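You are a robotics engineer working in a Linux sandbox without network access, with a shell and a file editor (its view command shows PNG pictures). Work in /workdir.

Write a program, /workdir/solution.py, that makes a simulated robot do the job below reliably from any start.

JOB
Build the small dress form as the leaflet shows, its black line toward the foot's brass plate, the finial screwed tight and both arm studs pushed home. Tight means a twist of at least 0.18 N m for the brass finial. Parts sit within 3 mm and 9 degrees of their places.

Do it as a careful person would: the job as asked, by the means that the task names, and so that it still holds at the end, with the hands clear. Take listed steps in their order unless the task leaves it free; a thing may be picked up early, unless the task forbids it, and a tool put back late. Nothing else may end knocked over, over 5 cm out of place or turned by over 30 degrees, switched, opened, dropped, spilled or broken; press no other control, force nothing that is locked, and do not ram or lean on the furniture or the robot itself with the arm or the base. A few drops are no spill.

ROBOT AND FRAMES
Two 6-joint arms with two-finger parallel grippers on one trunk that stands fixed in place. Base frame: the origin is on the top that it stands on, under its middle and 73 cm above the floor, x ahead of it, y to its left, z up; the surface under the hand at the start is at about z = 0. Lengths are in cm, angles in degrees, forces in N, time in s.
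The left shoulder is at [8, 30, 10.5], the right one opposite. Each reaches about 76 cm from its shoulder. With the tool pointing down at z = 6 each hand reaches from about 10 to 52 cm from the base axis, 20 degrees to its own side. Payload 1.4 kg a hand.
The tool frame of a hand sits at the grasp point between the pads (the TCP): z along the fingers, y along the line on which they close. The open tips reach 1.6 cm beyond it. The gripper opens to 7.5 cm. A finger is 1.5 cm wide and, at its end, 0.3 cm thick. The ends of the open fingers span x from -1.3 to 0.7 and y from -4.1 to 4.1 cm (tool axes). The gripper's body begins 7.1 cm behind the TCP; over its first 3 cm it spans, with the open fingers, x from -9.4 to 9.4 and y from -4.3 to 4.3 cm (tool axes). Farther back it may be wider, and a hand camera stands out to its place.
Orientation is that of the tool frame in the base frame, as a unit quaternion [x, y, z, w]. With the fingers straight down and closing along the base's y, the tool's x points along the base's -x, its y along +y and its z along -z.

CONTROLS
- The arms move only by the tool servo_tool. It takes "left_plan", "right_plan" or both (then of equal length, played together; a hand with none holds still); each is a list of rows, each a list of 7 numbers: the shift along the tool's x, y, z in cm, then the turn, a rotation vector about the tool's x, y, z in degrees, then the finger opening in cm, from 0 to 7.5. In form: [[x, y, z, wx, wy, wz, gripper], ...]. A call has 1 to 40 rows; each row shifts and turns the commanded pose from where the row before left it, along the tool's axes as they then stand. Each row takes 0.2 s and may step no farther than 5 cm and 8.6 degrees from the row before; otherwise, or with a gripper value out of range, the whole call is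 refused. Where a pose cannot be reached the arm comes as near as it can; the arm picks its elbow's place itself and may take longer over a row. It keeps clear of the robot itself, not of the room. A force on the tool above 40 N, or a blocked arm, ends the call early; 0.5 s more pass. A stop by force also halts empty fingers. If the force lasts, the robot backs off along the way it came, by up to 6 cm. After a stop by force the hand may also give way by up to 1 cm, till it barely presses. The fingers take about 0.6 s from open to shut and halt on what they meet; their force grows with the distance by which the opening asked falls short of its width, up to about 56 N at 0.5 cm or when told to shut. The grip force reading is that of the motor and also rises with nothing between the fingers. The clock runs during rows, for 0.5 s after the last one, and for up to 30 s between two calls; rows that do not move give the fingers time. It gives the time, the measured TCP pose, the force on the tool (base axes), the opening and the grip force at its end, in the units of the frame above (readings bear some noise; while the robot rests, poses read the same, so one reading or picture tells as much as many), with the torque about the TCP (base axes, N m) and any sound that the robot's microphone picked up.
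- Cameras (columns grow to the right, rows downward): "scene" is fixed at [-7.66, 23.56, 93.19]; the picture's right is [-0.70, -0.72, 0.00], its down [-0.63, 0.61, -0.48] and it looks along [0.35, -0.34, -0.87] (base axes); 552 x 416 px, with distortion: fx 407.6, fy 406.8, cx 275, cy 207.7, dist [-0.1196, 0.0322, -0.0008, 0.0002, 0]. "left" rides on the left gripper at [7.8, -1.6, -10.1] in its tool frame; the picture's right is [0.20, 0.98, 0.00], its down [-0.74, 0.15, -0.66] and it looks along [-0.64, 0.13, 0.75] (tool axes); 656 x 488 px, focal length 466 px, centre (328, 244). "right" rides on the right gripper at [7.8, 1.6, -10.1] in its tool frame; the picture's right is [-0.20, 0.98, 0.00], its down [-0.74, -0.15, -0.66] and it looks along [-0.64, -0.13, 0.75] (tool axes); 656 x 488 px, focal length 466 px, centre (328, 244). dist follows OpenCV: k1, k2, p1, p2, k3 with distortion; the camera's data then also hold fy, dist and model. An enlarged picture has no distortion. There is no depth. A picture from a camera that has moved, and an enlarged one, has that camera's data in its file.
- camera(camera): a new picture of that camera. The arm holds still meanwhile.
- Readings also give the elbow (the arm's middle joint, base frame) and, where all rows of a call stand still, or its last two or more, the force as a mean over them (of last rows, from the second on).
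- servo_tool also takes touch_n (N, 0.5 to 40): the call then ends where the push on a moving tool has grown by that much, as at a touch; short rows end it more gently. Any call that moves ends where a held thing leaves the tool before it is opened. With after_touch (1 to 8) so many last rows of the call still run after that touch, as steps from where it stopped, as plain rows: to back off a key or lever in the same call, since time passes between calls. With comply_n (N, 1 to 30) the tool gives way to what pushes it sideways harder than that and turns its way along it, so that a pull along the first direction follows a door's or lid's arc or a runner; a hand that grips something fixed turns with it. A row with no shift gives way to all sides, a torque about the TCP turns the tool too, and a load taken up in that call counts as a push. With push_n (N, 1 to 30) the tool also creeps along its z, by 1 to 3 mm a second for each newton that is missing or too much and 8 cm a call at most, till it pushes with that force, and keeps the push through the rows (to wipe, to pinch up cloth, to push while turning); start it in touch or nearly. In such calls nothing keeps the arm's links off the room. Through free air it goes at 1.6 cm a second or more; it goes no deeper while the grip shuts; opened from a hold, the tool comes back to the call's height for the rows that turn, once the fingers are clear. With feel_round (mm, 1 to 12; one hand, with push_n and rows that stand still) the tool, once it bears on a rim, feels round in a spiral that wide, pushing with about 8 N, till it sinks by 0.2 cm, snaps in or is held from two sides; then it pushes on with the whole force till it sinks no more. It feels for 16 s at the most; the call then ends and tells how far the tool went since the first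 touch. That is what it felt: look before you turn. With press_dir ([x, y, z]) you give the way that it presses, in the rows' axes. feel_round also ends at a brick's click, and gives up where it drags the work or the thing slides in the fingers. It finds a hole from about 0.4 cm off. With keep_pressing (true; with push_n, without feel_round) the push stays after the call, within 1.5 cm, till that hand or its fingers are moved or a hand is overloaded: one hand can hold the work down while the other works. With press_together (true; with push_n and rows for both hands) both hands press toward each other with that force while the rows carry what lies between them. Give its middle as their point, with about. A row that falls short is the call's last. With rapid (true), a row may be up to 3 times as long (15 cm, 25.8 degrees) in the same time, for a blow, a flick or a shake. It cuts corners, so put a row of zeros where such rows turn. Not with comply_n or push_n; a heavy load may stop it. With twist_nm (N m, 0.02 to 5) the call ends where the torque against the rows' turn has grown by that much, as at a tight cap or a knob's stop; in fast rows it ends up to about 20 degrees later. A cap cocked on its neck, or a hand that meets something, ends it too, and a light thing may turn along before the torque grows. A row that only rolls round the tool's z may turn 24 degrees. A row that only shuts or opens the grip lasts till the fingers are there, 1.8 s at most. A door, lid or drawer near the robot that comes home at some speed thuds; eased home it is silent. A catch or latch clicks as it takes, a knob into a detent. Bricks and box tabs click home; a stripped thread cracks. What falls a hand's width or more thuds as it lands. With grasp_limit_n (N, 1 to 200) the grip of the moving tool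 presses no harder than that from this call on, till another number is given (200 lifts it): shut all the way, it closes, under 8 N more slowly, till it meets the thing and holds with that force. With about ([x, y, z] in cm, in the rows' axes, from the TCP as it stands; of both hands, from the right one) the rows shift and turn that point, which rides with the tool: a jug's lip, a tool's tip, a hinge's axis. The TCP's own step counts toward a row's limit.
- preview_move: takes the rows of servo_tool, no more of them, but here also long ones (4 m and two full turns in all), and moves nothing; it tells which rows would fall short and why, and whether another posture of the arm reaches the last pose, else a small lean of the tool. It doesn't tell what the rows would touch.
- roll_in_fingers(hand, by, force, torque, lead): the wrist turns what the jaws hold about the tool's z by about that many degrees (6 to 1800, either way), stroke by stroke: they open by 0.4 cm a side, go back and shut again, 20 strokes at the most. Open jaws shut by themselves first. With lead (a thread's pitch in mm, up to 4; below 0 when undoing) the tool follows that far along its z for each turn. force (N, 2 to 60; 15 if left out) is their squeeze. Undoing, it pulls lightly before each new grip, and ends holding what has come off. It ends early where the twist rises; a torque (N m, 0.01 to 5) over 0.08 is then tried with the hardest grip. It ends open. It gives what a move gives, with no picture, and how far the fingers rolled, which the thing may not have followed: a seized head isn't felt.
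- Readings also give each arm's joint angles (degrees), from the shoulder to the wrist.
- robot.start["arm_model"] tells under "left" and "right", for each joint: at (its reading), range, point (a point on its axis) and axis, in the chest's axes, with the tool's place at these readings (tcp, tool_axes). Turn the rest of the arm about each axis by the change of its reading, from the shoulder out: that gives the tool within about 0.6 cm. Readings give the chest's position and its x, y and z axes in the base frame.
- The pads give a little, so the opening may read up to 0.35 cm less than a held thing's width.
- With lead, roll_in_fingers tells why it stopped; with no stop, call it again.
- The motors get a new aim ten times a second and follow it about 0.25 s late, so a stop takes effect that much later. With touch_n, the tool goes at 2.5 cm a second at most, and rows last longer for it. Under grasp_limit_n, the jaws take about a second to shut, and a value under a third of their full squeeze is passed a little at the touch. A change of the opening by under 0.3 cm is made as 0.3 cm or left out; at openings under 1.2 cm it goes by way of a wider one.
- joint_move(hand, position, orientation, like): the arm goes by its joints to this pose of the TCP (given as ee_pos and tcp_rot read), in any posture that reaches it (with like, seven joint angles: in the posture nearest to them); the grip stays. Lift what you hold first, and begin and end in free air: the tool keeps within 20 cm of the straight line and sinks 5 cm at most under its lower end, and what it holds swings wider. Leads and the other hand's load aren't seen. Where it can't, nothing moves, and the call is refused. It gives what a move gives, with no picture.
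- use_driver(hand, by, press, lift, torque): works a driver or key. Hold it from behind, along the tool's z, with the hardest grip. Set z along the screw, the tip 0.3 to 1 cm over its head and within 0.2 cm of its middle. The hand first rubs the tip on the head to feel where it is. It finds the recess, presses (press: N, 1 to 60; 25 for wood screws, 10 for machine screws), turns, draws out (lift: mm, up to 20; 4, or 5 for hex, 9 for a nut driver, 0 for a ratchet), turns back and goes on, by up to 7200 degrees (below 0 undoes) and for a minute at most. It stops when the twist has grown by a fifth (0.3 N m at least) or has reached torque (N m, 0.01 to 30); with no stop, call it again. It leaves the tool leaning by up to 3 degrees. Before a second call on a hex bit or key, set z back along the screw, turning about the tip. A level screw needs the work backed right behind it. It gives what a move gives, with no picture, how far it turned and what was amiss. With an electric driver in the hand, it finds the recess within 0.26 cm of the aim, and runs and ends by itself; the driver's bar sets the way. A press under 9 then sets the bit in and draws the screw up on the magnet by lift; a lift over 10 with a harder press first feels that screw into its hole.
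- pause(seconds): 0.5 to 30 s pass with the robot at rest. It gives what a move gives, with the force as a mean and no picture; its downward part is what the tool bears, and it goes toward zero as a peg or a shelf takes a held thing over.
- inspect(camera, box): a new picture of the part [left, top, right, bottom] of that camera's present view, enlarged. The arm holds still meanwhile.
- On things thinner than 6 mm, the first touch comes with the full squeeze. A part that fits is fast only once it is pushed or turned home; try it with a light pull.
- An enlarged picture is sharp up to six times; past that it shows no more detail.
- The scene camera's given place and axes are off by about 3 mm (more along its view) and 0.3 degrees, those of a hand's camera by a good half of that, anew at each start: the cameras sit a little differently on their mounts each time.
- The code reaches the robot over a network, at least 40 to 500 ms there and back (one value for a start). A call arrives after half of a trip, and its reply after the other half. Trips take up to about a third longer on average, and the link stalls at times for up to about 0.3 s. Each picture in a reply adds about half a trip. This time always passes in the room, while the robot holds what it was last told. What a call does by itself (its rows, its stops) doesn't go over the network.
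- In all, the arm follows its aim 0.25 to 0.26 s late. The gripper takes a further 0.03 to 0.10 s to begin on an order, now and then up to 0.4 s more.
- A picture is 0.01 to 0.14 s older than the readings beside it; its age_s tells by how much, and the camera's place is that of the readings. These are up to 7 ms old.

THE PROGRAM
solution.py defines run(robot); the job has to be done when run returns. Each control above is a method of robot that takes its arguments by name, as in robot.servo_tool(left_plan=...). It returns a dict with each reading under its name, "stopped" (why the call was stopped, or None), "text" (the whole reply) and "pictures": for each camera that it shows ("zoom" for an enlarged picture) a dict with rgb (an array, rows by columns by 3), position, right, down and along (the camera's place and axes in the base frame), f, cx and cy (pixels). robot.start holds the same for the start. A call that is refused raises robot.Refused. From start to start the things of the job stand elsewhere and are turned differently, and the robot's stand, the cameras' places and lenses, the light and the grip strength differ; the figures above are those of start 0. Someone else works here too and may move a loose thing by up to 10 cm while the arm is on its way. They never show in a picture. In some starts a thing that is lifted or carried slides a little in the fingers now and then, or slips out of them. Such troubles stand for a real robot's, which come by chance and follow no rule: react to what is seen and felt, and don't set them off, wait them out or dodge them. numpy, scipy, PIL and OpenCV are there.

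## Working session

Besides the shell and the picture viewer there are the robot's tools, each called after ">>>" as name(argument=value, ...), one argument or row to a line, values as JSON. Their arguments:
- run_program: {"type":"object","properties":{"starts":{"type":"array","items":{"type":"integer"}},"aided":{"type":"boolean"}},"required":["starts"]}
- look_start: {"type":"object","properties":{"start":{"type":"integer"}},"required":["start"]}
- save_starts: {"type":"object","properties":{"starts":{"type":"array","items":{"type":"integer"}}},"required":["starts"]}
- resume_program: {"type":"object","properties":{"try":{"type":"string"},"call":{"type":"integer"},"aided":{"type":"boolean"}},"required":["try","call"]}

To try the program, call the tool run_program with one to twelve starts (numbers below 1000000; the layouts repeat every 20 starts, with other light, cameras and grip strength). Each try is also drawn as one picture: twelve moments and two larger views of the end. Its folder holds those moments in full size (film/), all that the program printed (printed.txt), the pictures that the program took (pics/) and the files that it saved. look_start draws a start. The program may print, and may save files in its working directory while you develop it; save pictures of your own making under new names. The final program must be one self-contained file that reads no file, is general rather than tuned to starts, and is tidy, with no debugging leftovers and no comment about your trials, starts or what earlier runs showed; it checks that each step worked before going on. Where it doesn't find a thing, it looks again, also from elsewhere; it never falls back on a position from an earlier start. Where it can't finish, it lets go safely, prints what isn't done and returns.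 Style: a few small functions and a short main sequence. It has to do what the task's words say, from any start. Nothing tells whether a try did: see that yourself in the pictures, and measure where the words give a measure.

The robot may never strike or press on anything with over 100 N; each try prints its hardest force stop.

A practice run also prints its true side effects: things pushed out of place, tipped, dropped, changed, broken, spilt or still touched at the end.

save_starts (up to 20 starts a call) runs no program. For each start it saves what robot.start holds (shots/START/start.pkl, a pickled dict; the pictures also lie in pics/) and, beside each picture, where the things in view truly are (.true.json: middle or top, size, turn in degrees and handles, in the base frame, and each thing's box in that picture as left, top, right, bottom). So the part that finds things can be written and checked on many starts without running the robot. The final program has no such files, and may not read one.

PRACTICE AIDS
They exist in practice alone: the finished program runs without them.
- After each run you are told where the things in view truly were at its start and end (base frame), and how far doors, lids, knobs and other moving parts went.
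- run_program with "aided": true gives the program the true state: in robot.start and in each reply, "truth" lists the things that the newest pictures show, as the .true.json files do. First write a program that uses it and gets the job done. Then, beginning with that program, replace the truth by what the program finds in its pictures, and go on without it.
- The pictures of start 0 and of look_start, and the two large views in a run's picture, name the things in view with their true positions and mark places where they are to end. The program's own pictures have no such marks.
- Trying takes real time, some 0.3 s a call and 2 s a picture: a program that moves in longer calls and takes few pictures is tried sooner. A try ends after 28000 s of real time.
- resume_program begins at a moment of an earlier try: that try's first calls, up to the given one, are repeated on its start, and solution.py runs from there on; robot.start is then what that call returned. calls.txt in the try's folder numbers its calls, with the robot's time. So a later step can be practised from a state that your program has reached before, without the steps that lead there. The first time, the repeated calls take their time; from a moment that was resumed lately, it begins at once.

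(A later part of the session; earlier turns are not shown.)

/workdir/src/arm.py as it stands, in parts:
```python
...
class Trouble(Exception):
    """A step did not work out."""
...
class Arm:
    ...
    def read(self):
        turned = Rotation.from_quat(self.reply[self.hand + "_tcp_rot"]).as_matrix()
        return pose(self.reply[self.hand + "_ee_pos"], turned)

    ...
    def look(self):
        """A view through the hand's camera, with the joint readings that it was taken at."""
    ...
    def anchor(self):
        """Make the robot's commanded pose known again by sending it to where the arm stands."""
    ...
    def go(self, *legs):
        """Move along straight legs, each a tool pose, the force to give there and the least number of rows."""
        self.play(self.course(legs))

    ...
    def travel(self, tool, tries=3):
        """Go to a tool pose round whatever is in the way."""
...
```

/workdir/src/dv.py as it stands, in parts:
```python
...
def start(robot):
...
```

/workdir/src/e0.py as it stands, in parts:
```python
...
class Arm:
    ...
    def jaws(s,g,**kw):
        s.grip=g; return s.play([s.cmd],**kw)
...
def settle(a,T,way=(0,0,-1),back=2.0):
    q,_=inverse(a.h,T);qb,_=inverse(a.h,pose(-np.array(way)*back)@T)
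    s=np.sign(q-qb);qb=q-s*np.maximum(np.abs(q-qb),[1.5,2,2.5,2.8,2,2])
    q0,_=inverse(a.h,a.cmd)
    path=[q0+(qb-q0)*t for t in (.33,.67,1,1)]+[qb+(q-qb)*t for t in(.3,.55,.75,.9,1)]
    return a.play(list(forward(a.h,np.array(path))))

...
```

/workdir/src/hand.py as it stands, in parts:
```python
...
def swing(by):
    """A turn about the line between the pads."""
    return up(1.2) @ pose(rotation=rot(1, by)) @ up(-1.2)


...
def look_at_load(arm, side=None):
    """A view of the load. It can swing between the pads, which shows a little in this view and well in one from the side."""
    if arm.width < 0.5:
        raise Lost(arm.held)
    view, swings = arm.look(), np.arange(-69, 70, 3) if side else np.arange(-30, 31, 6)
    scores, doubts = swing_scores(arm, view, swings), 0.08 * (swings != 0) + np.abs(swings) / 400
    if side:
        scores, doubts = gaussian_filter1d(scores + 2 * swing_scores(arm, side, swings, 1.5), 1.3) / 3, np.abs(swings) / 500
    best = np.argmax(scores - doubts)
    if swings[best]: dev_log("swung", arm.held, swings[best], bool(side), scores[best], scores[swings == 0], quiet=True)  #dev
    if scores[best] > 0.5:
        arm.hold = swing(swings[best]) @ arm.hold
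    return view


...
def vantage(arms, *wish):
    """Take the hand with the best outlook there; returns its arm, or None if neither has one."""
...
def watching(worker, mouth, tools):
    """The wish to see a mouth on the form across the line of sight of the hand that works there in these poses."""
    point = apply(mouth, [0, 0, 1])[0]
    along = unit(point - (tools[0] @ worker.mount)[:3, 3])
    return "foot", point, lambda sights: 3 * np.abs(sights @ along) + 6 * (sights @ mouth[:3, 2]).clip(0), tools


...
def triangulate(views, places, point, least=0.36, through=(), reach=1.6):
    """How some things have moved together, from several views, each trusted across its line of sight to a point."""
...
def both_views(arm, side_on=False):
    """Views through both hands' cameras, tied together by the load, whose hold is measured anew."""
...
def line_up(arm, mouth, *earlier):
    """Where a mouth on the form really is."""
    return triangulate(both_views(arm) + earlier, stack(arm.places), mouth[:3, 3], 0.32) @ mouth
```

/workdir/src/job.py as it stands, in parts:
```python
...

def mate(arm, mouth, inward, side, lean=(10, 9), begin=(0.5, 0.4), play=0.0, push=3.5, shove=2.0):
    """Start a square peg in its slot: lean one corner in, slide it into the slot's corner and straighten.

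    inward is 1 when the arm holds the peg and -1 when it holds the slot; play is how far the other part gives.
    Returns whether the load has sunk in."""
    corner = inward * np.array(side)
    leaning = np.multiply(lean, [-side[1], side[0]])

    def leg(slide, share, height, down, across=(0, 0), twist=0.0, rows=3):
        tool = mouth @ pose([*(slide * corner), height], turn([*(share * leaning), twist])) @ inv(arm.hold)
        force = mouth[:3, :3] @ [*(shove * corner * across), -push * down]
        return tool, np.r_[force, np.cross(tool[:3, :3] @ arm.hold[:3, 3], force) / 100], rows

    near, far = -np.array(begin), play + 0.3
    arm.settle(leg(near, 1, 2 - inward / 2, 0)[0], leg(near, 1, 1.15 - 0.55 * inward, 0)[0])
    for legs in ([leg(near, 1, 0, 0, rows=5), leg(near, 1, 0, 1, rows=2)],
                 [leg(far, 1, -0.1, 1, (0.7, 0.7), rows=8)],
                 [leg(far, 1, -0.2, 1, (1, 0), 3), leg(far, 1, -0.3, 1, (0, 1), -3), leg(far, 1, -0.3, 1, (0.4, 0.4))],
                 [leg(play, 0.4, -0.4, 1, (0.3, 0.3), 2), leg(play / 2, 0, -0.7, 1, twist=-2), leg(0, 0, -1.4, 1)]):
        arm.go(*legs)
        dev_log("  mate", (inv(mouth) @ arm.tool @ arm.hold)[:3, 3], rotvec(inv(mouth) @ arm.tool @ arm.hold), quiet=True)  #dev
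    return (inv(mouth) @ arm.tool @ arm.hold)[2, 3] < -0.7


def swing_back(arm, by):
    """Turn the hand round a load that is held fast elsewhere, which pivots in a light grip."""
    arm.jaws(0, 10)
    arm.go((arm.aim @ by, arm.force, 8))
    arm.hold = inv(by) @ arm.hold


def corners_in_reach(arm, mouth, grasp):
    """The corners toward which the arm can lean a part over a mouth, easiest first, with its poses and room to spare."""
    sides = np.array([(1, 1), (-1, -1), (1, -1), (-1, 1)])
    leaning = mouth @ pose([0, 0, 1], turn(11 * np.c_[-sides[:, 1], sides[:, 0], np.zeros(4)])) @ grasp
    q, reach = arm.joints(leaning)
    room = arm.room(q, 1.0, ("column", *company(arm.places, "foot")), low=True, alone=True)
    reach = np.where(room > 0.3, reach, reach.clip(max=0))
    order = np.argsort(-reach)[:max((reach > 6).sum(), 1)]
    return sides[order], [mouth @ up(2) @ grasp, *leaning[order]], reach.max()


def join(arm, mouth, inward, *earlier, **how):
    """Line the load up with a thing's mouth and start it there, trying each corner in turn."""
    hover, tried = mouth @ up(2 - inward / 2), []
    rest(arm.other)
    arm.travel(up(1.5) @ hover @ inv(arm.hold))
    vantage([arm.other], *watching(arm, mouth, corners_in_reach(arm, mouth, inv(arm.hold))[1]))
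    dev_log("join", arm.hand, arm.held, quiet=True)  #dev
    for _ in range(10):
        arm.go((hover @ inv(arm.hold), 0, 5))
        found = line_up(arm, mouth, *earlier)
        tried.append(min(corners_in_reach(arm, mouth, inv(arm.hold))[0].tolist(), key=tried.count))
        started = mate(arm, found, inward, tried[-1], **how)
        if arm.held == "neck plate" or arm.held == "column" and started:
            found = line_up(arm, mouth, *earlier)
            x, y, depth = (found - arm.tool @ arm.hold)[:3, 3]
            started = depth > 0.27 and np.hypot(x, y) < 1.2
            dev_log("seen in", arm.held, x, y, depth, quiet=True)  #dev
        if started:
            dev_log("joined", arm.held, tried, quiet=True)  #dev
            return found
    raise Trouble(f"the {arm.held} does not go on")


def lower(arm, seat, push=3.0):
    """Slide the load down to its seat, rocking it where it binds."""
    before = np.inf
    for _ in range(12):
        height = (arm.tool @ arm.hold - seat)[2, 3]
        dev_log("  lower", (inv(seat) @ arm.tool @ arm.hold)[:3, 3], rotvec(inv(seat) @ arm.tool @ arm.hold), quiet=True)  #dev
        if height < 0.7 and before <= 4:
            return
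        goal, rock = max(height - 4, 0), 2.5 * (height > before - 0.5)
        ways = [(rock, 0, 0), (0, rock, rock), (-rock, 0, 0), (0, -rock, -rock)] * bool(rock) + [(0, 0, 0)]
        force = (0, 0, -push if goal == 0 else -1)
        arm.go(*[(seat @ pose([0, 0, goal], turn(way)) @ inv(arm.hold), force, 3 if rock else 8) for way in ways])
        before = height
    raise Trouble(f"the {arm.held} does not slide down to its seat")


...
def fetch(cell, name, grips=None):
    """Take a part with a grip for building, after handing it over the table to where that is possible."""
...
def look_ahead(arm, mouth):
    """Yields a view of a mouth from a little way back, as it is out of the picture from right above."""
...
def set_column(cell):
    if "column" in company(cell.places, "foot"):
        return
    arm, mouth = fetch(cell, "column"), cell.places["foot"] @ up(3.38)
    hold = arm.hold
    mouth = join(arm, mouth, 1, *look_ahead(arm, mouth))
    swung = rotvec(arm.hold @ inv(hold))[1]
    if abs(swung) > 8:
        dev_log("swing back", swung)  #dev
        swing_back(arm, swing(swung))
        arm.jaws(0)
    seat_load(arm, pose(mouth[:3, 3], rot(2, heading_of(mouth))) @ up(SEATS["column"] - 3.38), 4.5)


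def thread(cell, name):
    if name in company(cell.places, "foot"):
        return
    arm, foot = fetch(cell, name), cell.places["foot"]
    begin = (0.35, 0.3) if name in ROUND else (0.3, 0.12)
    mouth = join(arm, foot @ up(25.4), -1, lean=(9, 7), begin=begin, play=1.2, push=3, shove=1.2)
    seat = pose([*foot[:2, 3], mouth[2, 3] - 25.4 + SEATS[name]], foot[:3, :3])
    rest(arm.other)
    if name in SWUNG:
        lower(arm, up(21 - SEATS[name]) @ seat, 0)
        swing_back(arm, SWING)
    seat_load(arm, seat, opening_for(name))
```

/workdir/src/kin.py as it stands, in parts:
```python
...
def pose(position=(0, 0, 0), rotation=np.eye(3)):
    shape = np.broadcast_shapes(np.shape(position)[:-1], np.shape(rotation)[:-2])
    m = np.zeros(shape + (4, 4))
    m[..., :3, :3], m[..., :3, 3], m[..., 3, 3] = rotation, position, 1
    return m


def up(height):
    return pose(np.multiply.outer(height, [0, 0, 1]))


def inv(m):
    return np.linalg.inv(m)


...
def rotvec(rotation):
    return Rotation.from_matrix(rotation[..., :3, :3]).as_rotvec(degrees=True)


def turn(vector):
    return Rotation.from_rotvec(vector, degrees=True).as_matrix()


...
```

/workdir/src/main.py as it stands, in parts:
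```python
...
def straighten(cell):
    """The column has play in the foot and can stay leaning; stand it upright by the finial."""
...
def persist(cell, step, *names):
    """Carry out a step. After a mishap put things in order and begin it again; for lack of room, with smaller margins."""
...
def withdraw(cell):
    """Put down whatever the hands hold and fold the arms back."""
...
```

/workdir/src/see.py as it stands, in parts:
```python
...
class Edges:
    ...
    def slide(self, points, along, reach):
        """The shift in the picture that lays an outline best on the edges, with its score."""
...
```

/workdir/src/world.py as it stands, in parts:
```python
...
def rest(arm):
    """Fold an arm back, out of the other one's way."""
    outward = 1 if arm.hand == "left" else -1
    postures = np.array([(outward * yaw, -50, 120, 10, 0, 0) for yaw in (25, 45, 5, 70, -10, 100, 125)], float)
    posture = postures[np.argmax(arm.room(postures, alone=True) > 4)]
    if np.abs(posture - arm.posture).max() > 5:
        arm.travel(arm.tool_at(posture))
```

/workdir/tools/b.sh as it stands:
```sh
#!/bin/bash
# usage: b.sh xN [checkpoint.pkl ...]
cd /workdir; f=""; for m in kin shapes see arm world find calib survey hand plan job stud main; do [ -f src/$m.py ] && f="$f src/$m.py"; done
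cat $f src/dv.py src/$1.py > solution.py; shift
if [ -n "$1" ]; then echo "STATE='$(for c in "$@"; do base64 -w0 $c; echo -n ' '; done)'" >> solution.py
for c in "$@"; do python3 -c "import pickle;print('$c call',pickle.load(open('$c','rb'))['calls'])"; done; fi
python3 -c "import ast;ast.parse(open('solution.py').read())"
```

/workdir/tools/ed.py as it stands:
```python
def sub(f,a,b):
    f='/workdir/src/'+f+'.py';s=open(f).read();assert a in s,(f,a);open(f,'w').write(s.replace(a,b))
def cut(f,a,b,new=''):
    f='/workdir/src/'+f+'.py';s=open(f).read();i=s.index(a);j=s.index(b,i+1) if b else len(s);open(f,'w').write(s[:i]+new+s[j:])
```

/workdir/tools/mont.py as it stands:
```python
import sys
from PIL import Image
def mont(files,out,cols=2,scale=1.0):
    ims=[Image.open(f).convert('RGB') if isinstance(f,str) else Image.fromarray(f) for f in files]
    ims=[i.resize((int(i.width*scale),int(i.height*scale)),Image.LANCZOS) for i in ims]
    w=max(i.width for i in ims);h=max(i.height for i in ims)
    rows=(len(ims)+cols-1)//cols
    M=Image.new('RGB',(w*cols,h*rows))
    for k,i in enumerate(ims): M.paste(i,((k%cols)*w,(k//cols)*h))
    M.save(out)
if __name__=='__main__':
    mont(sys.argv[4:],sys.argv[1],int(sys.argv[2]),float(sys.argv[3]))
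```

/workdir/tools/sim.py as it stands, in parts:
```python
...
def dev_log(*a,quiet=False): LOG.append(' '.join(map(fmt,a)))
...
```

View /workdir/v/a.png

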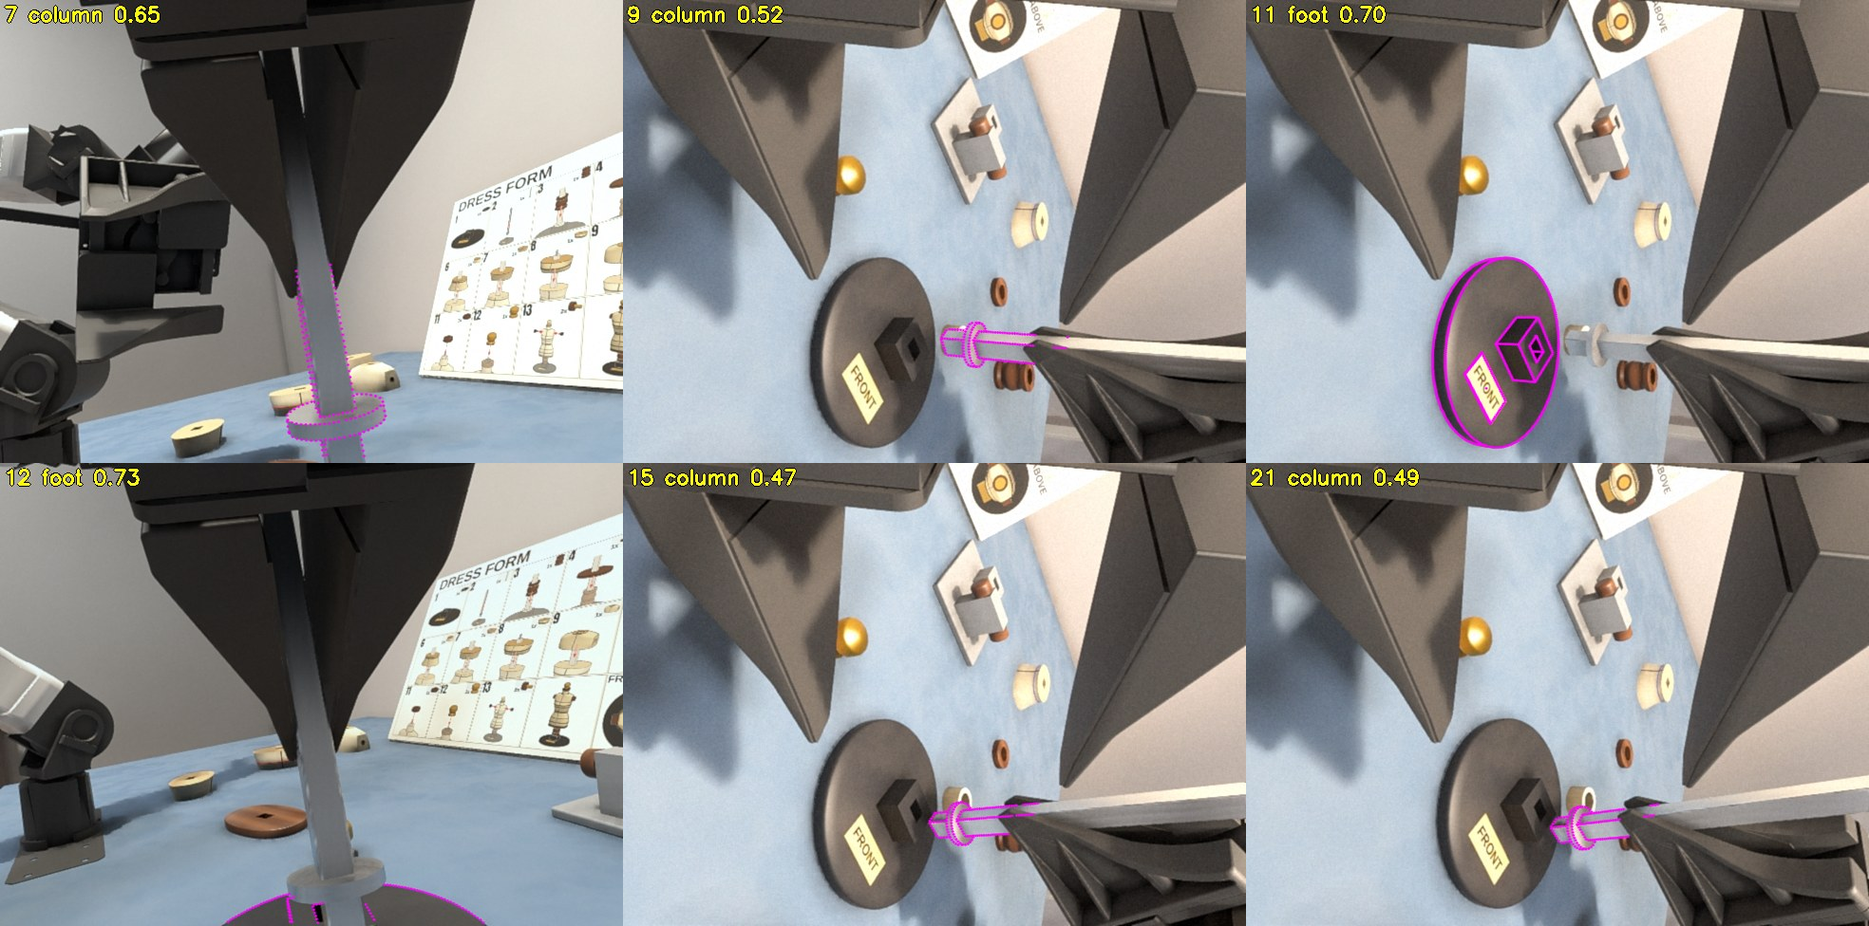

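```bash
cd /workdir && cat > src/x26.py <<'E'
def mate2(arm, mouth, side, kind, lean=(10, 9), begin=(0.5, 0.4), push=3.5, shove=2.0):
    corner = np.array(side)
    leaning = np.multiply(lean, [-side[1], side[0]])
    def leg(slide, share, height, down, across=(0, 0), twist=0.0, rows=3):
        tool = mouth @ pose([*(slide * corner), height], turn([*(share * leaning), twist])) @ inv(arm.hold)
        force = mouth[:3, :3] @ [*(shove * corner * across), -push * down]
        return tool, np.r_[force, np.cross(tool[:3, :3] @ arm.hold[:3, 3], force) / 100], rows
    if kind.endswith('near'): begin=(0.25,0.4)
    near, far = -np.array(begin), 0.3
    arm.settle(leg(near, 1, 1.5, 0)[0], leg(near, 1, 0.6, 0)[0])
    if kind.startswith('pump'):
        sweep=[l for s in np.linspace(0.25,1,4) for l in (leg(near+s*(far-near),1,-0.1,0.1,(0.4*s,0.6*s),rows=2),leg(near+s*(far-near),1,-0.1,0.9,(0.4*s,0.6*s),rows=2))]
    elif kind.startswith('twist'):
        sweep=[leg(near+s*(far-near),1,-0.1,0.6,(0.4*s,0.5*s),6*(-1)**k,rows=3) for k,s in enumerate(np.linspace(0.15,1,6))]+[leg(far,1,-0.1,0.8,(0.4,0.6))]
    else:
        sweep=[leg(near,1,0,.45,rows=1),leg(far, 1, -0.1, .45, (0.5, 0.6), rows=8)]
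    for legs in ([leg(near, 1, 0, 0, rows=5), leg(near, 1, 0, 1, rows=2)], sweep,
                 [leg(far, 1, -0.2, .7, (.6, 0), 3), leg(far, 1, -0.3, .7, (0, 1), -3), leg(far, 1, -0.3, .7, (0.4, 0.4))],
                 [leg(0, 0.4, -0.4, .8, (0.3, 0.3), 2), leg(0, 0, -0.7, 1, twist=-2), leg(0, 0, -1.4, 1)]):
        arm.go(*legs)
        dev_log("  mate", (inv(mouth) @ arm.tool @ arm.hold)[:3, 3], rotvec(inv(mouth) @ arm.tool @ arm.hold), quiet=True)
    return (inv(mouth) @ arm.tool @ arm.hold)[2, 3]

def run(robot):
    cell=start(robot)
    arm, mouth = fetch(cell, "column"), cell.places["foot"] @ up(3.38)
    earlier=list(look_ahead(arm, mouth));first=arm.hold
    hover=mouth@up(1.5)
    rest(arm.other)
    arm.travel(up(1.5) @ hover @ inv(arm.hold))
    vantage([arm.other], *watching(arm, mouth, corners_in_reach(arm, mouth, inv(arm.hold))[1]))
    for k,kind in enumerate(['pump','twist','ease','pumpnear','twistnear','easenear']*3):
        try:
            arm.go((hover @ inv(arm.hold), 0, 5))
            found = line_up(arm, mouth, *earlier)
            sides=corners_in_reach(arm, mouth, inv(arm.hold))[0].tolist()
            side=sides[k//6%2%len(sides)]
            dev_log('VAR',kind,side,quiet=True)
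            z=mate2(arm, found, side, kind)
            before=rotvec(arm.hold@inv(first))[1]
            look_at_load(arm)
            swung=rotvec(arm.hold@inv(first))[1]
            dev_log('RES',kind,side,z,before,swung)
            if abs(swung)>5:
                swing_back(arm,swing(swung));arm.jaws(0)
        except Trouble as e:
            dev_log('T',e); arm.anchor();break
E
tools/b.sh x26 runs/057_start191/ck_took_column.pkl; grep -n "" runs/057_start191/calls.txt | sed -n 209,213p
```

```text
runs/057_start191/ck_took_column.pkl call 211
209:209 344.1 s preview_move
210:210 346.7 s servo_tool
211:211 346.9 s camera
212:212 347.8 s camera
213:213 348.3 s preview_move
```

>>> resume_program(
  try="057_start191",
  call=211,
)

```text
start 191: the program ran to its end; ended at 783 s after 358 calls; force stops 0; side effects: fm column is still touched; picture: runs/059_start191/film.png
truly, at the start (base frame, cm): black foot middle [36.5, 17.0, 1.7], turned -89.0 degrees; column middle [47.1, -5.1, 13.5], turned -98.0 degrees; turned stem middle [26.7, -25.4, 1.9], turned -101.0 degrees; hem plate middle [22.4, 17.3, 0.4], turned 108.0 degrees; hip section middle [49.2, 52.7, 1.8], turned -162.0 degrees; waist section middle [48.0, -21.8, 1.6], turned 171.0 degrees; rib section middle [19.9, 35.6, 1.0], turned 61.0 degrees; bust section middle [33.9, 40.2, 1.3], turned -23.0 degrees; shoulder section middle [46.1, 41.7, 1.7], turned 97.0 degrees; neck section middle [23.5, -13.2, 0.9], turned 89.0 degrees; neck plate middle [25.9, -3.4, 0.4], turned -57.0 degrees; arm stud middle [40.6, -2.2, 4.0], turned 82.0 degrees; arm stud middle [40.1, -5.9, 4.0], turned 82.0 degrees; brass finial middle [23.7, 6.9, 1.4], turned -129.0 degrees; dress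 form leaflet middle [62.6, 19.4, 13.3], turned -90.0 degrees; parts holder middle [44.1, -4.6, 2.5], turned -98.0 degrees
truly, at the end (base frame, cm): black foot middle [17.2, -4.7, 1.7], turned -108.0 degrees; column middle [17.3, -4.1, 14.7], turned -107.0 degrees; turned stem middle [26.7, -25.4, 1.9], turned -101.0 degrees; hem plate middle [22.4, 17.3, 0.4], turned 108.0 degrees; hip section middle [49.2, 52.7, 1.8], turned -162.0 degrees; waist section middle [48.0, -21.8, 1.6], turned 171.0 degrees; rib section middle [19.9, 35.6, 1.0], turned 61.0 degrees; bust section middle [33.9, 40.2, 1.3], turned -23.0 degrees; shoulder section middle [46.1, 41.7, 1.7], turned 97.0 degrees; neck plate middle [34.4, -19.9, 0.4], turned 79.0 degrees; arm stud middle [40.5, -1.9, 4.0], turned 19.0 degrees; arm stud middle [40.1, -5.6, 4.0], turned 73.0 degrees; brass finial middle [23.7, 6.9, 1.4], turned -129.0 degrees; parts holder middle [44.1, -4.2, 2.5], turned -97.0 degrees
RES pump [-1, 1] -1.39 -0.08 -0.08
RES twist [-1, 1] -1.36 -0.17 -0.17
RES ease [-1, 1] -1.66 -0.15 -0.15
RES pumpnear [-1, 1] -1.60 -0.16 -0.16
RES twistnear [-1, 1] -1.59 -0.18 -0.18
RES easenear [-1, 1] -1.46 -0.18 -0.18
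RES pump [-1, -1] -1.43 -0.07 -0.07
RES twist [-1, -1] -1.34 -0.10 -0.10
RES ease [-1, -1] -1.46 0.04 0.04
RES pumpnear [-1, -1] -1.41 0.03 0.03
RES twistnear [-1, -1] -1.27 0.09 0.09
RES easenear [-1, -1] -1.65 0.08 0.08
RES pump [-1, 1] -1.58 0.14 0.14
RES twist [-1, 1] -1.25 0.02 0.02
RES ease [-1, 1] -1.06 0.34 0.34
RES pumpnear [-1, 1] -1.48 0.86 0.86
RES twistnear [-1, 1] -1.26 0.86 0.86
RES easenear [-1, 1] -1.48 1.06 1.06
```

```bash
cd /workdir; python3 - <<'E'
import re
L=open('runs/059_start191/log.txt').read().split('\n')
s=''
for l in L:
    if l.startswith('VAR'): s=l[4:].ljust(20)
    if l.startswith('  mate'):
        v=[float(x) for x in re.findall(r'-?\d+\.?\d*',l)];s+=' (%5.2f %5.2f %5.2f)'%tuple(v[:3])
    if l.startswith('RES'): print(s)
E
grep "tri .* foot" runs/059_start191/log.txt | head -12
```

```text
pump [-1, 1]         ( 0.58 -0.40 -0.04) (-0.17  0.08 -0.49) (-0.22  0.03 -0.48) (-0.29 -0.10 -1.39)
twist [-1, 1]        ( 0.62 -0.51  0.01) (-0.17  0.12 -0.43) (-0.23  0.04 -0.43) (-0.30 -0.07 -1.36)
ease [-1, 1]         ( 0.62 -0.29 -0.05) ( 0.05  0.14 -0.44) (-0.00  0.08 -0.43) (-0.07 -0.00 -1.66)
pumpnear [-1, 1]     ( 0.20 -0.36 -0.04) ( 0.09  0.11 -0.44) (-0.02  0.01 -0.43) (-0.10 -0.04 -1.60)
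twistnear [-1, 1]    ( 0.32 -0.41 -0.05) (-0.06  0.12 -0.49) (-0.12  0.10 -0.48) (-0.20 -0.01 -1.59)
easenear [-1, 1]     ( 0.19 -0.37 -0.06) (-0.05  0.16 -0.45) (-0.08  0.08 -0.45) (-0.18 -0.05 -1.46)
pump [-1, -1]        ( 0.48  0.18 -0.01) (-0.21 -0.14 -0.31) (-0.24 -0.03 -0.39) (-0.24 -0.07 -1.43)
twist [-1, -1]       ( 0.55  0.26 -0.01) (-0.30 -0.09 -0.29) (-0.33 -0.06 -0.40) (-0.30 -0.10 -1.34)
ease [-1, -1]        ( 0.78  0.18 -0.05) (-0.10 -0.07 -0.30) (-0.08  0.06 -0.40) (-0.06 -0.07 -1.46)
pumpnear [-1, -1]    ( 0.56  0.23 -0.05) ( 0.04 -0.16 -0.22) (-0.04  0.03 -0.40) (-0.02 -0.10 -1.41)
twistnear [-1, -1]   ( 0.43  0.29 -0.05) (-0.23 -0.08 -0.42) (-0.25 -0.04 -0.43) (-0.23 -0.11 -1.27)
easenear [-1, -1]    ( 0.26  0.20 -0.05) (-0.02 -0.05 -0.36) (-0.07  0.04 -0.39) (-0.07 -0.04 -1.65)
pump [-1, 1]         ( 0.66 -0.58 -0.04) ( 0.09  0.12 -0.47) (-0.01  0.05 -0.45) (-0.02 -0.09 -1.58)
twist [-1, 1]        ( 0.53 -0.62 -0.05) (-0.14  0.13 -0.50) (-0.23  0.05 -0.55) (-0.33 -0.08 -1.25)
ease [-1, 1]         ( 0.55 -0.52 -0.06) (-0.13  0.20 -0.33) (-0.20  0.06 -0.50) (-0.33 -0.05 -1.06)
pumpnear [-1, 1]     ( 0.20 -0.43 -0.07) ( 0.09  0.20 -0.51) (-0.02  0.13 -0.47) (-0.07  0.01 -1.48)
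twistnear [-1, 1]    ( 0.46 -0.49 -0.07) (-0.06  0.12 -0.52) (-0.14  0.06 -0.52) (-0.20 -0.04 -1.26)
easenear [-1, 1]     ( 0.30 -0.54 -0.10) (-0.05  0.18 -0.48) (-0.10  0.12 -0.51) (-0.19 -0.01 -1.48)
  tri 4 foot 0.00 0.00 [0. 0. 0. 0. 0. 0.]
  tri 5 foot 0.71 0.89 [ 0.15  0.17 -0.08 -0.01  1.2  -0.01]
  tri 6 foot 0.69 0.13 [ 0.37  0.01 -0.28 -0.    0.71  0.61]
  tri 10 foot 0.00 0.00 [0. 0. 0. 0. 0. 0.]
  tri 11 foot 0.71 0.86 [ 0.28  0.08 -0.18  0.1   1.23  0.02]
  tri 12 foot 0.69 0.13 [ 0.37  0.01 -0.28 -0.    0.71  0.61]
  tri 16 foot 0.00 0.00 [0. 0. 0. 0. 0. 0.]
  tri 17 foot 0.70 0.87 [ 0.19  0.12 -0.15  0.1   1.22 -0.03]
  tri 18 foot 0.69 0.13 [ 0.37  0.01 -0.28 -0.    0.71  0.61]
  tri 22 foot 0.00 0.00 [0. 0. 0. 0. 0. 0.]
  tri 23 foot 0.72 0.87 [ 0.2   0.09 -0.13  0.13  1.25  0.02]
  tri 24 foot 0.69 0.13 [ 0.37  0.01 -0.28 -0.    0.71  0.61]
```

```bash
cd /workdir && python3 - <<'E'
exec(open('tools/ed.py').read())
cut('job','def mate(','def corners_in_reach','''def mate(arm, mouth, inward, side, lean=(10, 9), begin=(0.42, 0.4), play=0.0, eased=0.1):
    """Start a square peg in its slot: lean one corner in, slide it into the slot's corner and straighten.

    inward is 1 when the arm holds the peg and -1 when it holds the slot; play is how far the other part gives;
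    eased is the share of the push that stays on for each step of the slide. Returns whether the load has sunk in."""
    corner = inward * np.array(side)
    leaning = np.multiply(lean, [-side[1], side[0]])

    def leg(slide, share, height, down, across=(0, 0), twist=0.0, rows=3):
        tool = mouth @ pose([*(slide * corner), height], turn([*(share * leaning), twist])) @ inv(arm.hold)
        force = mouth[:3, :3] @ [*(1.3 * corner * across), -3 * down]
        return tool, np.r_[force, np.cross(tool[:3, :3] @ arm.hold[:3, 3], force) / 100], rows

    near, far = -np.array(begin), play + 0.3
    arm.settle(leg(near, 1, 2 - inward / 2, 0)[0], leg(near, 1, 1.15 - 0.55 * inward, 0)[0])
    for legs in ([leg(near, 1, 0, 0, rows=5), leg(near, 1, 0, 1, rows=2)],
                 [leg(near + step * (far - near), 1, -0.1, down, 0.7 * step, rows=2)
                  for step in (0.25, 0.5, 0.75, 1) for down in (eased, 1)],
                 [leg(far, 1, -0.2, 1, (1, 0), 3), leg(far, 1, -0.3, 1, (0, 1), -3), leg(far, 1, -0.3, 1, (0.4, 0.4))],
                 [leg(play, 0.4, -0.4, 1, (0.3, 0.3), 2), leg(play / 2, 0, -0.7, 1, twist=-2), leg(0, 0, -1.4, 1)]):
        arm.go(*legs)
        dev_log("  mate", (inv(mouth) @ arm.tool @ arm.hold)[:3, 3], rotvec(inv(mouth) @ arm.tool @ arm.hold), quiet=True)  #dev
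    return (inv(mouth) @ arm.tool @ arm.hold)[2, 3] < -0.7


def swing_back(arm, by):
    """Turn the hand round a load that is held fast elsewhere, which pivots in a light grip."""
    arm.jaws(0, 10)
    arm.go((arm.aim @ by, arm.force, 8))
    arm.hold = inv(by) @ arm.hold


def undo_swing(arm, hold):
    """Make good how far a load that stands on its end has swung between the pads from an earlier hold."""
    look_at_load(arm)
    swung = rotvec(arm.hold @ inv(hold))[1]
    if abs(swung) > 8:
        dev_log("swing back", swung)  #dev
        swing_back(arm, swing(swung))
        arm.jaws(0)


''')
cut('job','    hover, tried = mouth @ up(2 - inward / 2), []','def lower','''    hover, hold, tried = mouth @ up(2 - inward / 2), arm.hold, []
    rest(arm.other)
    arm.travel(up(1.5) @ hover @ inv(hold))
    vantage([arm.other], *watching(arm, mouth, corners_in_reach(arm, mouth, inv(hold))[1]))
    dev_log("join", arm.hand, arm.held, quiet=True)  #dev
    for _ in range(10):
        arm.go((hover @ inv(arm.hold), 0, 5))
        found = line_up(arm, mouth, *earlier)
        tried.append(min(corners_in_reach(arm, mouth, inv(arm.hold))[0].tolist(), key=tried.count))
        started = sunk = mate(arm, found, inward, tried[-1], **how)
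        if arm.held == "neck plate" or arm.held == "column" and sunk:
            found = line_up(arm, mouth, *earlier)
            x, y, depth = (found - arm.tool @ arm.hold)[:3, 3]
            started = depth > 0.27 and np.hypot(x, y) < 1.2
            dev_log("seen in", arm.held, x, y, depth, quiet=True)  #dev
        if arm.held == "column" and started == sunk:
            undo_swing(arm, hold)
        if started:
            dev_log("joined", arm.held, tried, quiet=True)  #dev
            return found
    raise Trouble(f"the {arm.held} does not go on")


''')
sub('job','''    hold = arm.hold
    mouth = join(arm, mouth, 1, *look_ahead(arm, mouth))
    swung = rotvec(arm.hold @ inv(hold))[1]
    if abs(swung) > 8:
        dev_log("swing back", swung)  #dev
        swing_back(arm, swing(swung))
        arm.jaws(0)
''','''    mouth = join(arm, mouth, 1, *look_ahead(arm, mouth))
''')
sub('job','play=1.2, push=3, shove=1.2)','play=1.2, eased=1)')
E
cat > src/x26.py <<'E'
def run(robot):
    cell=start(robot)
    arm, mouth = fetch(cell, "column"), cell.places["foot"] @ up(3.38)
    earlier=list(look_ahead(arm, mouth));first=arm.hold
    hover=mouth@up(1.5)
    rest(arm.other)
    arm.travel(up(1.5) @ hover @ inv(arm.hold))
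    vantage([arm.other], *watching(arm, mouth, corners_in_reach(arm, mouth, inv(arm.hold))[1]))
    for k in range(5):
        arm.go((hover @ inv(arm.hold), 0, 5))
        found = line_up(arm, mouth, *earlier)
        sides=corners_in_reach(arm, mouth, inv(arm.hold))[0].tolist()
        side=sides[k%len(sides)]
        dev_log('VAR',side,quiet=True)
        z=mate(arm, found, 1, side)
        undo_swing(arm,first)
        dev_log('RES',side,z,rotvec(arm.hold@inv(first))[1])
    arm.go((hover @ inv(arm.hold), 0, 5))
    persist(cell,set_column);persist(cell,thread,'stem');persist(cell,thread,'hem plate');withdraw(cell)
E
tools/b.sh x26 runs/054_start191/ck_took_column.pkl runs/054_start190/ck_took_column.pkl runs/053_start169/ck_took_column.pkl
```

```text
runs/054_start191/ck_took_column.pkl call 206
runs/054_start190/ck_took_column.pkl call 288
runs/053_start169/ck_took_column.pkl call 177
```

>>> resume_program(
  try="054_start191",
  call=206,
)

```text
start 191: the program crashed; ended at 886 s after 450 calls; force stops 0; side effects: none; picture: runs/060_start191/film.png
truly, at the start (base frame, cm): black foot middle [36.5, 17.0, 1.7], turned -89.0 degrees; column middle [47.1, -5.1, 13.5], turned -98.0 degrees; turned stem middle [26.7, -25.4, 1.9], turned -101.0 degrees; hem plate middle [22.4, 17.3, 0.4], turned 108.0 degrees; hip section middle [49.2, 52.7, 1.8], turned -162.0 degrees; waist section middle [48.0, -21.8, 1.6], turned 171.0 degrees; rib section middle [19.9, 35.6, 1.0], turned 61.0 degrees; bust section middle [33.9, 40.2, 1.3], turned -23.0 degrees; shoulder section middle [46.1, 41.7, 1.7], turned 97.0 degrees; neck section middle [23.5, -13.2, 0.9], turned 89.0 degrees; neck plate middle [25.9, -3.4, 0.4], turned -57.0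 degrees; arm stud middle [40.6, -2.2, 4.0], turned 82.0 degrees; arm stud middle [40.1, -5.9, 4.0], turned 82.0 degrees; brass finial middle [23.7, 6.9, 1.4], turned -129.0 degrees; dress form leaflet middle [62.6, 19.4, 13.3], turned -90.0 degrees; parts holder middle [44.1, -4.6, 2.5], turned -98.0 degrees
truly, at the end (base frame, cm): black foot middle [17.3, -4.4, 1.7], turned -107.0 degrees; column middle [17.3, -4.4, 14.1], turned -107.0 degrees; turned stem middle [26.7, -25.4, 1.9], turned -101.0 degrees; hem plate middle [22.4, 17.3, 0.4], turned 108.0 degrees; hip section middle [49.2, 52.7, 1.8], turned -162.0 degrees; waist section middle [48.0, -21.8, 1.6], turned 171.0 degrees; rib section middle [19.9, 35.6, 1.0], turned 61.0 degrees; bust section middle [33.9, 40.2, 1.3], turned -23.0 degrees; shoulder section middle [46.1, 41.7, 1.7], turned 97.0 degrees; neck section middle [23.5, -13.2, 0.9], turned 89.0 degrees; neck plate middle [34.4, -19.9, 0.4], turned 79.0 degrees; arm stud middle [41.3, -1.6, 4.0], turned 137.0 degrees; arm stud middle [40.7, -5.3, 4.0], turned 13.0 degrees; brass finial middle [23.7, 6.9, 1.4], turned -129.0 degrees; parts holder middle [44.8, -4.1, 2.5], turned -100.0 degrees
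RES [-1, 1] False 6.07
swing back 12.72
RES [-1, -1] True 0.00
RES [1, 1] True 0.51
RES [-1, 1] False -0.11
RES [-1, 1] False 6.58
TROUBLE 1 352 522.70 the foot is not where it was < set_column join line_up triangulate
found again foot [18.38 -4.47  0.  ] 0.00
TROUBLE 2 386 561.50 the foot is not where it was < set_column join line_up triangulate
found again foot [18.38 -4.47  0.  ] 0.00
TROUBLE 3 420 600.10 the foot is not where it was < set_column join line_up triangulate
found again foot [18.38 -4.47  0.  ] 0.00
TROUBLE 4 454 638.20 the foot is not where it was < set_column join line_up triangulate
found again foot [18.38 -4.47  0.  ] 0.00
TROUBLE 5 488 682.60 the foot is not where it was < set_column join line_up triangulate
found again foot [18.38 -4.47  0.  ] 0.00
TROUBLE 6 522 723.50 the foot is not where it was < set_column join line_up triangulate
found again foot [18.38 -4.47  0.  ] 0.00
TROUBLE 7 572 781.20 the foot is not where it was < set_column join line_up triangulate
found again foot [18.38 -4.47  0.  ] 0.00
swing back 11.69
TROUBLE 8 653 883.40 the right arm cannot go that way < set_column seat_load go play
Traceback (most recent call last):
  File "solution.py", line 2861, in run
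    persist(cell,set_column);persist(cell,thread,'stem');persist(cell,thread,'hem plate');withdraw(cell)
    ~~~~~~~^^^^^^^^^^^^^^^^^
  File "solution.py", line 2705, in persist
    raise Trouble(str(trouble))
<run_path>.Trouble: the right arm cannot go that way
```

```bash
cd /workdir; cat > tools/mates.py <<'E'
import re,sys
for d in sys.argv[1:]:
  s=''
  for l in open(d+'/log.txt').read().split('\n'):
    if l.startswith('  mate'):
        v=[float(x) for x in re.findall(r'-?\d+\.?\d*',l)];s+=' (%5.2f %5.2f %5.2f)'%tuple(v[:3])
    elif s: print(s);s=''
    if l.startswith(('RES','swung','swing','join','seen in','TROU','PREV')): print(l[:150])
E
python3 tools/mates.py runs/060_start191; grep -B14 "TROUBLE 1 " runs/060_start191/log.txt | cut -c1-110; tail -12 runs/060_start191/log.txt | cut -c1-200
```

```text
 ( 0.51 -0.60 -0.05) (-0.46 -0.24 -0.12) (-0.72 -0.17 -0.15) (-0.83 -0.38 -0.26)
swung column 6 False 0.65 [0.54]
RES [-1, 1] False 6.07
 ( 0.29  0.28 -0.05) (-0.49  0.09 -0.06) (-0.72  0.19 -0.10) (-0.47  0.28 -0.87)
swung column 6 False 0.60 [0.5]
swing back 12.72
RES [-1, -1] True 0.00
 (-0.28 -0.67 -0.13) ( 0.30  0.43 -0.27) ( 0.45  0.37 -0.77) ( 0.36  0.50 -1.80)
RES [1, 1] True 0.51
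 ( 0.47 -0.49 -0.11) (-0.09  0.03 -0.17) (-0.15 -0.02 -0.18) (-0.42 -0.22 -0.48)
RES [-1, 1] False -0.11
 ( 0.43 -0.51 -0.08) (-0.13 -0.05 -0.17) (-0.30 -0.13 -0.17) (-0.73 -0.27 -0.31)
swung column 6 False 0.63 [0.53]
RES [-1, 1] False 6.58
join right column
 ( 0.61 -0.48 -0.14) (-0.12  0.12 -0.27) (-0.18  0.16 -0.54) (-0.26  0.10 -0.98)
TROUBLE 1 352 522.70 the foot is not where it was < set_column join line_up triangulate
join right column
TROUBLE 2 386 561.50 the foot is not where it was < set_column join line_up triangulate
join right column
TROUBLE 3 420 600.10 the foot is not where it was < set_column join line_up triangulate
join right column
TROUBLE 4 454 638.20 the foot is not where it was < set_column join line_up triangulate
join right column
TROUBLE 5 488 682.60 the foot is not where it was < set_column join line_up triangulate
join right column
TROUBLE 6 522 723.50 the foot is not where it was < set_column join line_up triangulate
join right column
 ( 0.31 -0.32 -0.04) (-0.30 -0.10 -0.23) (-0.44 -0.19 -0.35) (-0.48 -0.30 -0.79)
TROUBLE 7 572 781.20 the foot is not where it was < set_column join line_up triangulate
join right column
swung column 6 False 0.55 [0.45]
 ( 0.45 -0.52  0.05) (-0.44  0.16 -0.20) (-0.55  0.04 -0.29) (-0.32 -0.08 -0.85)
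swung column 6 False 0.61 [0.5]
seen in column -0.10 0.10 0.70
swing back 11.69
joined column [[-1, 1]]
PREVIEW right hand would fall short: row 4, 5 (row 4: the arm would meet the robot's body; short by 0.8 cm and 0.0 degrees; no clear postu
TROUBLE 8 653 883.40 the right arm cannot go that way < set_column seat_load go play
  tri 32 column 0.50 0.38 [-0.15 -0.36 -0.77 -2.03  1.4  -0.3 ]
  tri 33 column 0.54 0.33 [ 0.37 -0.42 -0.29 -2.16  1.36 -0.23]
  tri 34 foot 0.00 0.00 [0. 0. 0. 0. 0. 0.]
  tri 35 foot 0.71 0.91 [ 0.3   0.04 -0.19  0.54  1.59 -0.27]
   settle 1.68 3.27
   settle 0.09 0.27
  mate [ 0.61 -0.48 -0.14] [-10.46  -9.56  -0.21]
  mate [-0.12  0.12 -0.27] [-10.77  -9.23  -0.07]
  mate [-0.18  0.16 -0.54] [-10.51  -9.4   -0.67]
  mate [-0.26  0.1  -0.98] [-0.38  0.54 -0.82]
  tri 36 column 0.52 0.33 [-0.03  0.01  0.11  0.53 -0.31 -0.72]
  tri 37 column 0.31 0.34 [-0.35 -0.22 -0.56 -0.24  0.26 -0.09]
  tri 38 column 0.33 0.31 [ 0.21 -0.23 -0.23 -0.11  0.16 -0.08]
  tri 39 foot 0.00 0.00 [0. 0. 0. 0. 0. 0.]
TROUBLE 1 352 522.70 the foot is not where it was < set_column join line_up triangulate
joined column [[-1, 1]]
  lower [-0.26 -0.02  1.18] [-0.98 -4.43 -0.15]
  lower [-0.87  0.01  1.15] [-0.01  1.77 -0.43]
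  lower [-0.93  0.1   1.17] [-0.73  2.1  -1.46]
  lower [-0.91  0.11  1.05] [-0.77  1.69 -1.32]
  lower [-0.84  0.12  1.11] [-0.59  1.85 -1.16]
  lower [-0.75  0.14  1.05] [-0.64  1.61 -1.29]
  lower [-0.6   0.09  0.73] [-0.68  1.36 -0.78]
  lower [-0.57  0.16  0.73] [-0.55  1.13 -1.12]
  lower [-0.54  0.2   0.64] [-0.75  0.87 -1.17]
PREVIEW right hand would fall short: row 4, 5 (row 4: the arm would meet the robot's body; short by 0.8 cm and 0.0 degrees; no clear postu
TROUBLE 8 653 883.40 the right arm cannot go that way < set_column seat_load go play
```

```bash
cd /workdir && awk '/TROUBLE 1 /,/TROUBLE 4 /' runs/060_start191/log.txt | grep -v settle | cut -c1-120 | head -50
```

```text
TROUBLE 1 352 522.70 the foot is not where it was < set_column join line_up triangulate
  blob [18.4 -4.4] 6.19 [('foot', 0, 0.77), ('holder', 0, 0.0)]
seen foot 0.77 [18.38 -4.46 -0.21]
found again foot [18.38 -4.47  0.  ] 0.00
vantage left foot 3.44 [-98.18 -58.32 149.54  32.4  -22.95 -97.24]
join right column
  tri 40 column 0.47 0.32 [ 0.04 -0.01 -0.06 -0.77 -0.45 -0.39]
  tri 41 column 0.30 0.36 [ 0.19 -0.43 -0.31 -1.2   0.07  0.05]
  tri 42 column 0.32 0.35 [ 0.34 -0.26 -0.23 -1.38  0.21  0.07]
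  tri 43 foot 0.00 0.00 [0. 0. 0. 0. 0. 0.]
  tri 44 foot 0.00 0.00 [0. 0. 0. 0. 0. 0.]
TROUBLE 2 386 561.50 the foot is not where it was < set_column join line_up triangulate
  blob [18.4 -4.4] 6.18 [('foot', 0, 0.77), ('holder', 0, 0.0)]
seen foot 0.77 [18.38 -4.46 -0.21]
found again foot [18.38 -4.47  0.  ] 0.00
vantage left foot 3.72 [-57.51 -74.54 157.76  32.21  21.03 -85.61]
join right column
  tri 45 column 0.53 0.33 [-0.   -0.11  0.03 -0.67 -0.03 -0.44]
  tri 46 column 0.22 0.39 [-0.65  0.14 -0.5  -0.35  0.42  0.43]
  tri 47 foot 0.00 0.00 [0. 0. 0. 0. 0. 0.]
  tri 48 foot 0.00 0.00 [0. 0. 0. 0. 0. 0.]
TROUBLE 3 420 600.10 the foot is not where it was < set_column join line_up triangulate
  blob [18.4 -4.4] 6.19 [('foot', 0, 0.77), ('holder', 0, 0.0)]
seen foot 0.77 [18.38 -4.46 -0.21]
found again foot [18.38 -4.47  0.  ] 0.00
vantage left foot 3.69 [ -97.68  -65.26  148.32   38.31  -19.66 -101.46]
join right column
  tri 49 column 0.44 0.31 [ 0.02 -0.03 -0.09 -0.56  0.4  -0.07]
  tri 50 column 0.27 0.39 [-0.1  -0.2  -0.52 -1.13  0.27  0.07]
  tri 51 foot 0.00 0.00 [0. 0. 0. 0. 0. 0.]
  tri 52 foot 0.00 0.00 [0. 0. 0. 0. 0. 0.]
TROUBLE 4 454 638.20 the foot is not where it was < set_column join line_up triangulate
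```

```bash
cd /workdir && python3 tools/mont.py v/a.png 3 0.95 runs/060_start191/f038.jpg runs/060_start191/f040.jpg runs/060_start191/f042.jpg runs/060_start191/f045.jpg runs/060_start191/f046.jpg runs/060_start191/f050.jpg
```

```text
(no output)
```

View /workdir/v/a.png

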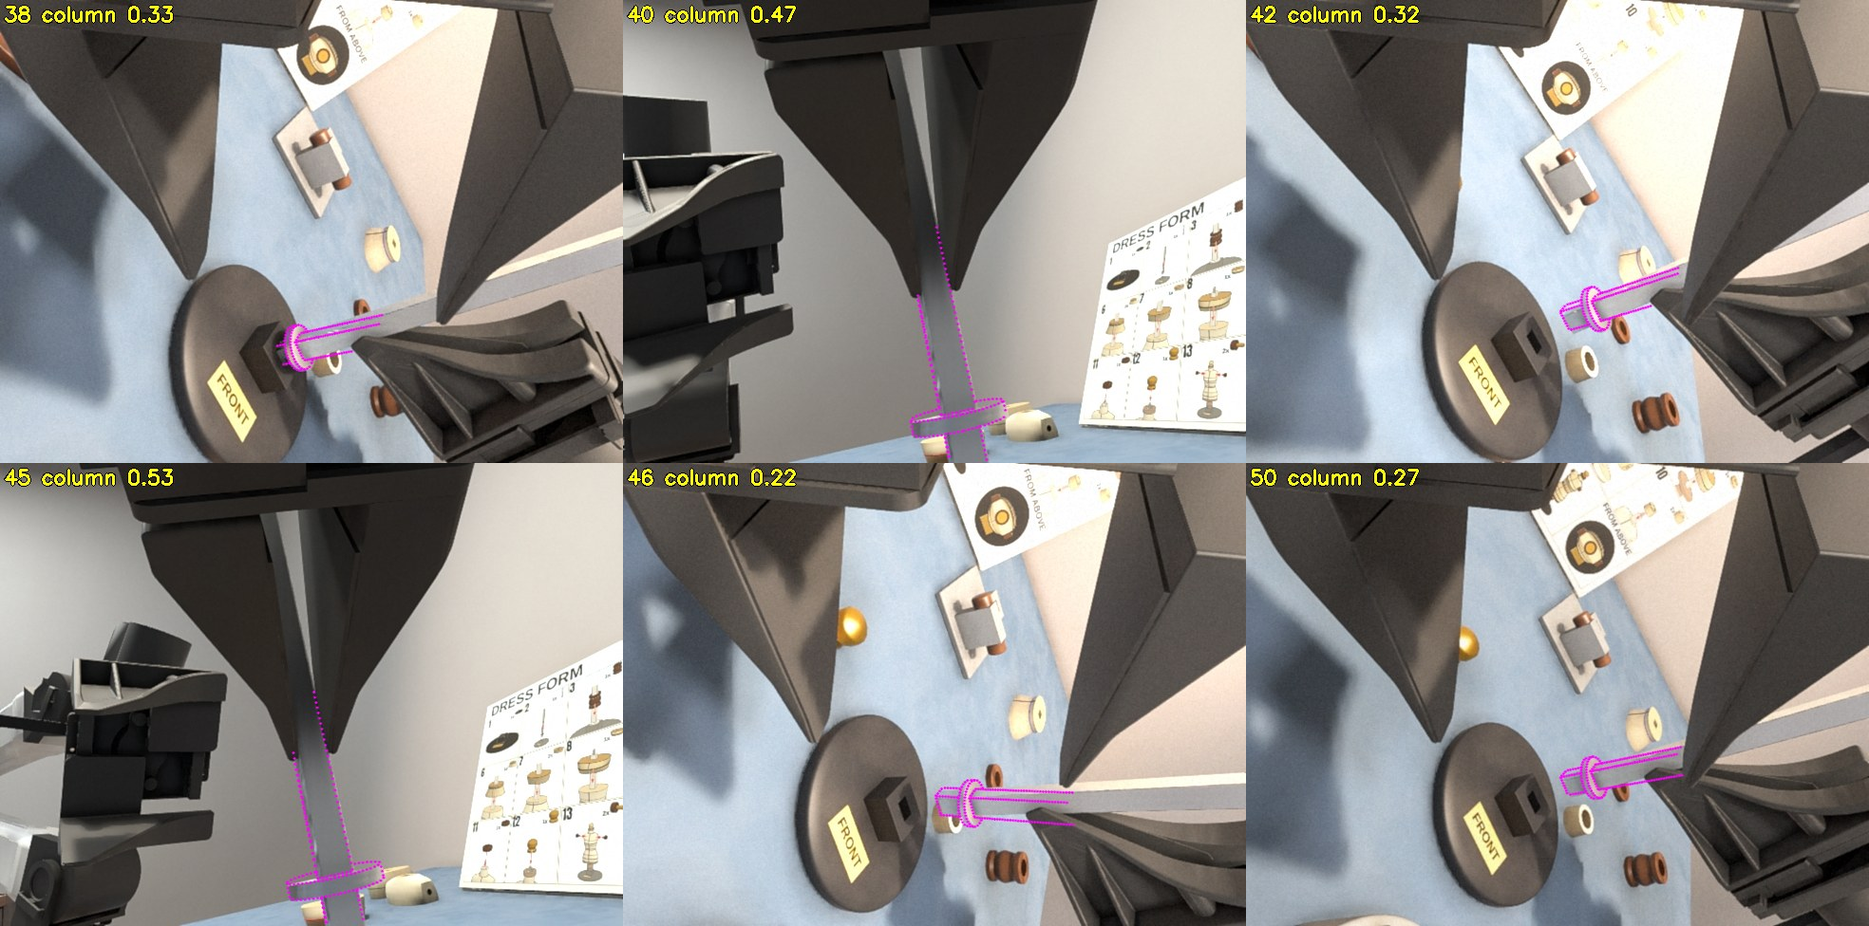

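```bash
cd /workdir && python3 - <<'E'
exec(open('tools/ed.py').read())
sub('hand','    if scores[best] > 0.5:','    if scores[best] > (0.4 if arm.held == "column" else 0.5):')
sub('hand','return triangulate(both_views(arm) + earlier,','return triangulate(both_views(arm, arm.held == "column") + earlier,')
sub('job','''    look_at_load(arm)
    swung''','''    look_at_load(arm, arm.other.look())
    swung''')
sub('job','if abs(swung) > 8:','if abs(swung) > 7:')
E
sed -i 's/for k in range(5):/for k in range(4):/' src/x26.py
tools/b.sh x26 runs/054_start191/ck_took_column.pkl runs/054_start190/ck_took_column.pkl runs/053_start169/ck_took_column.pkl
```

```text
runs/054_start191/ck_took_column.pkl call 206
runs/054_start190/ck_took_column.pkl call 288
runs/053_start169/ck_took_column.pkl call 177
```

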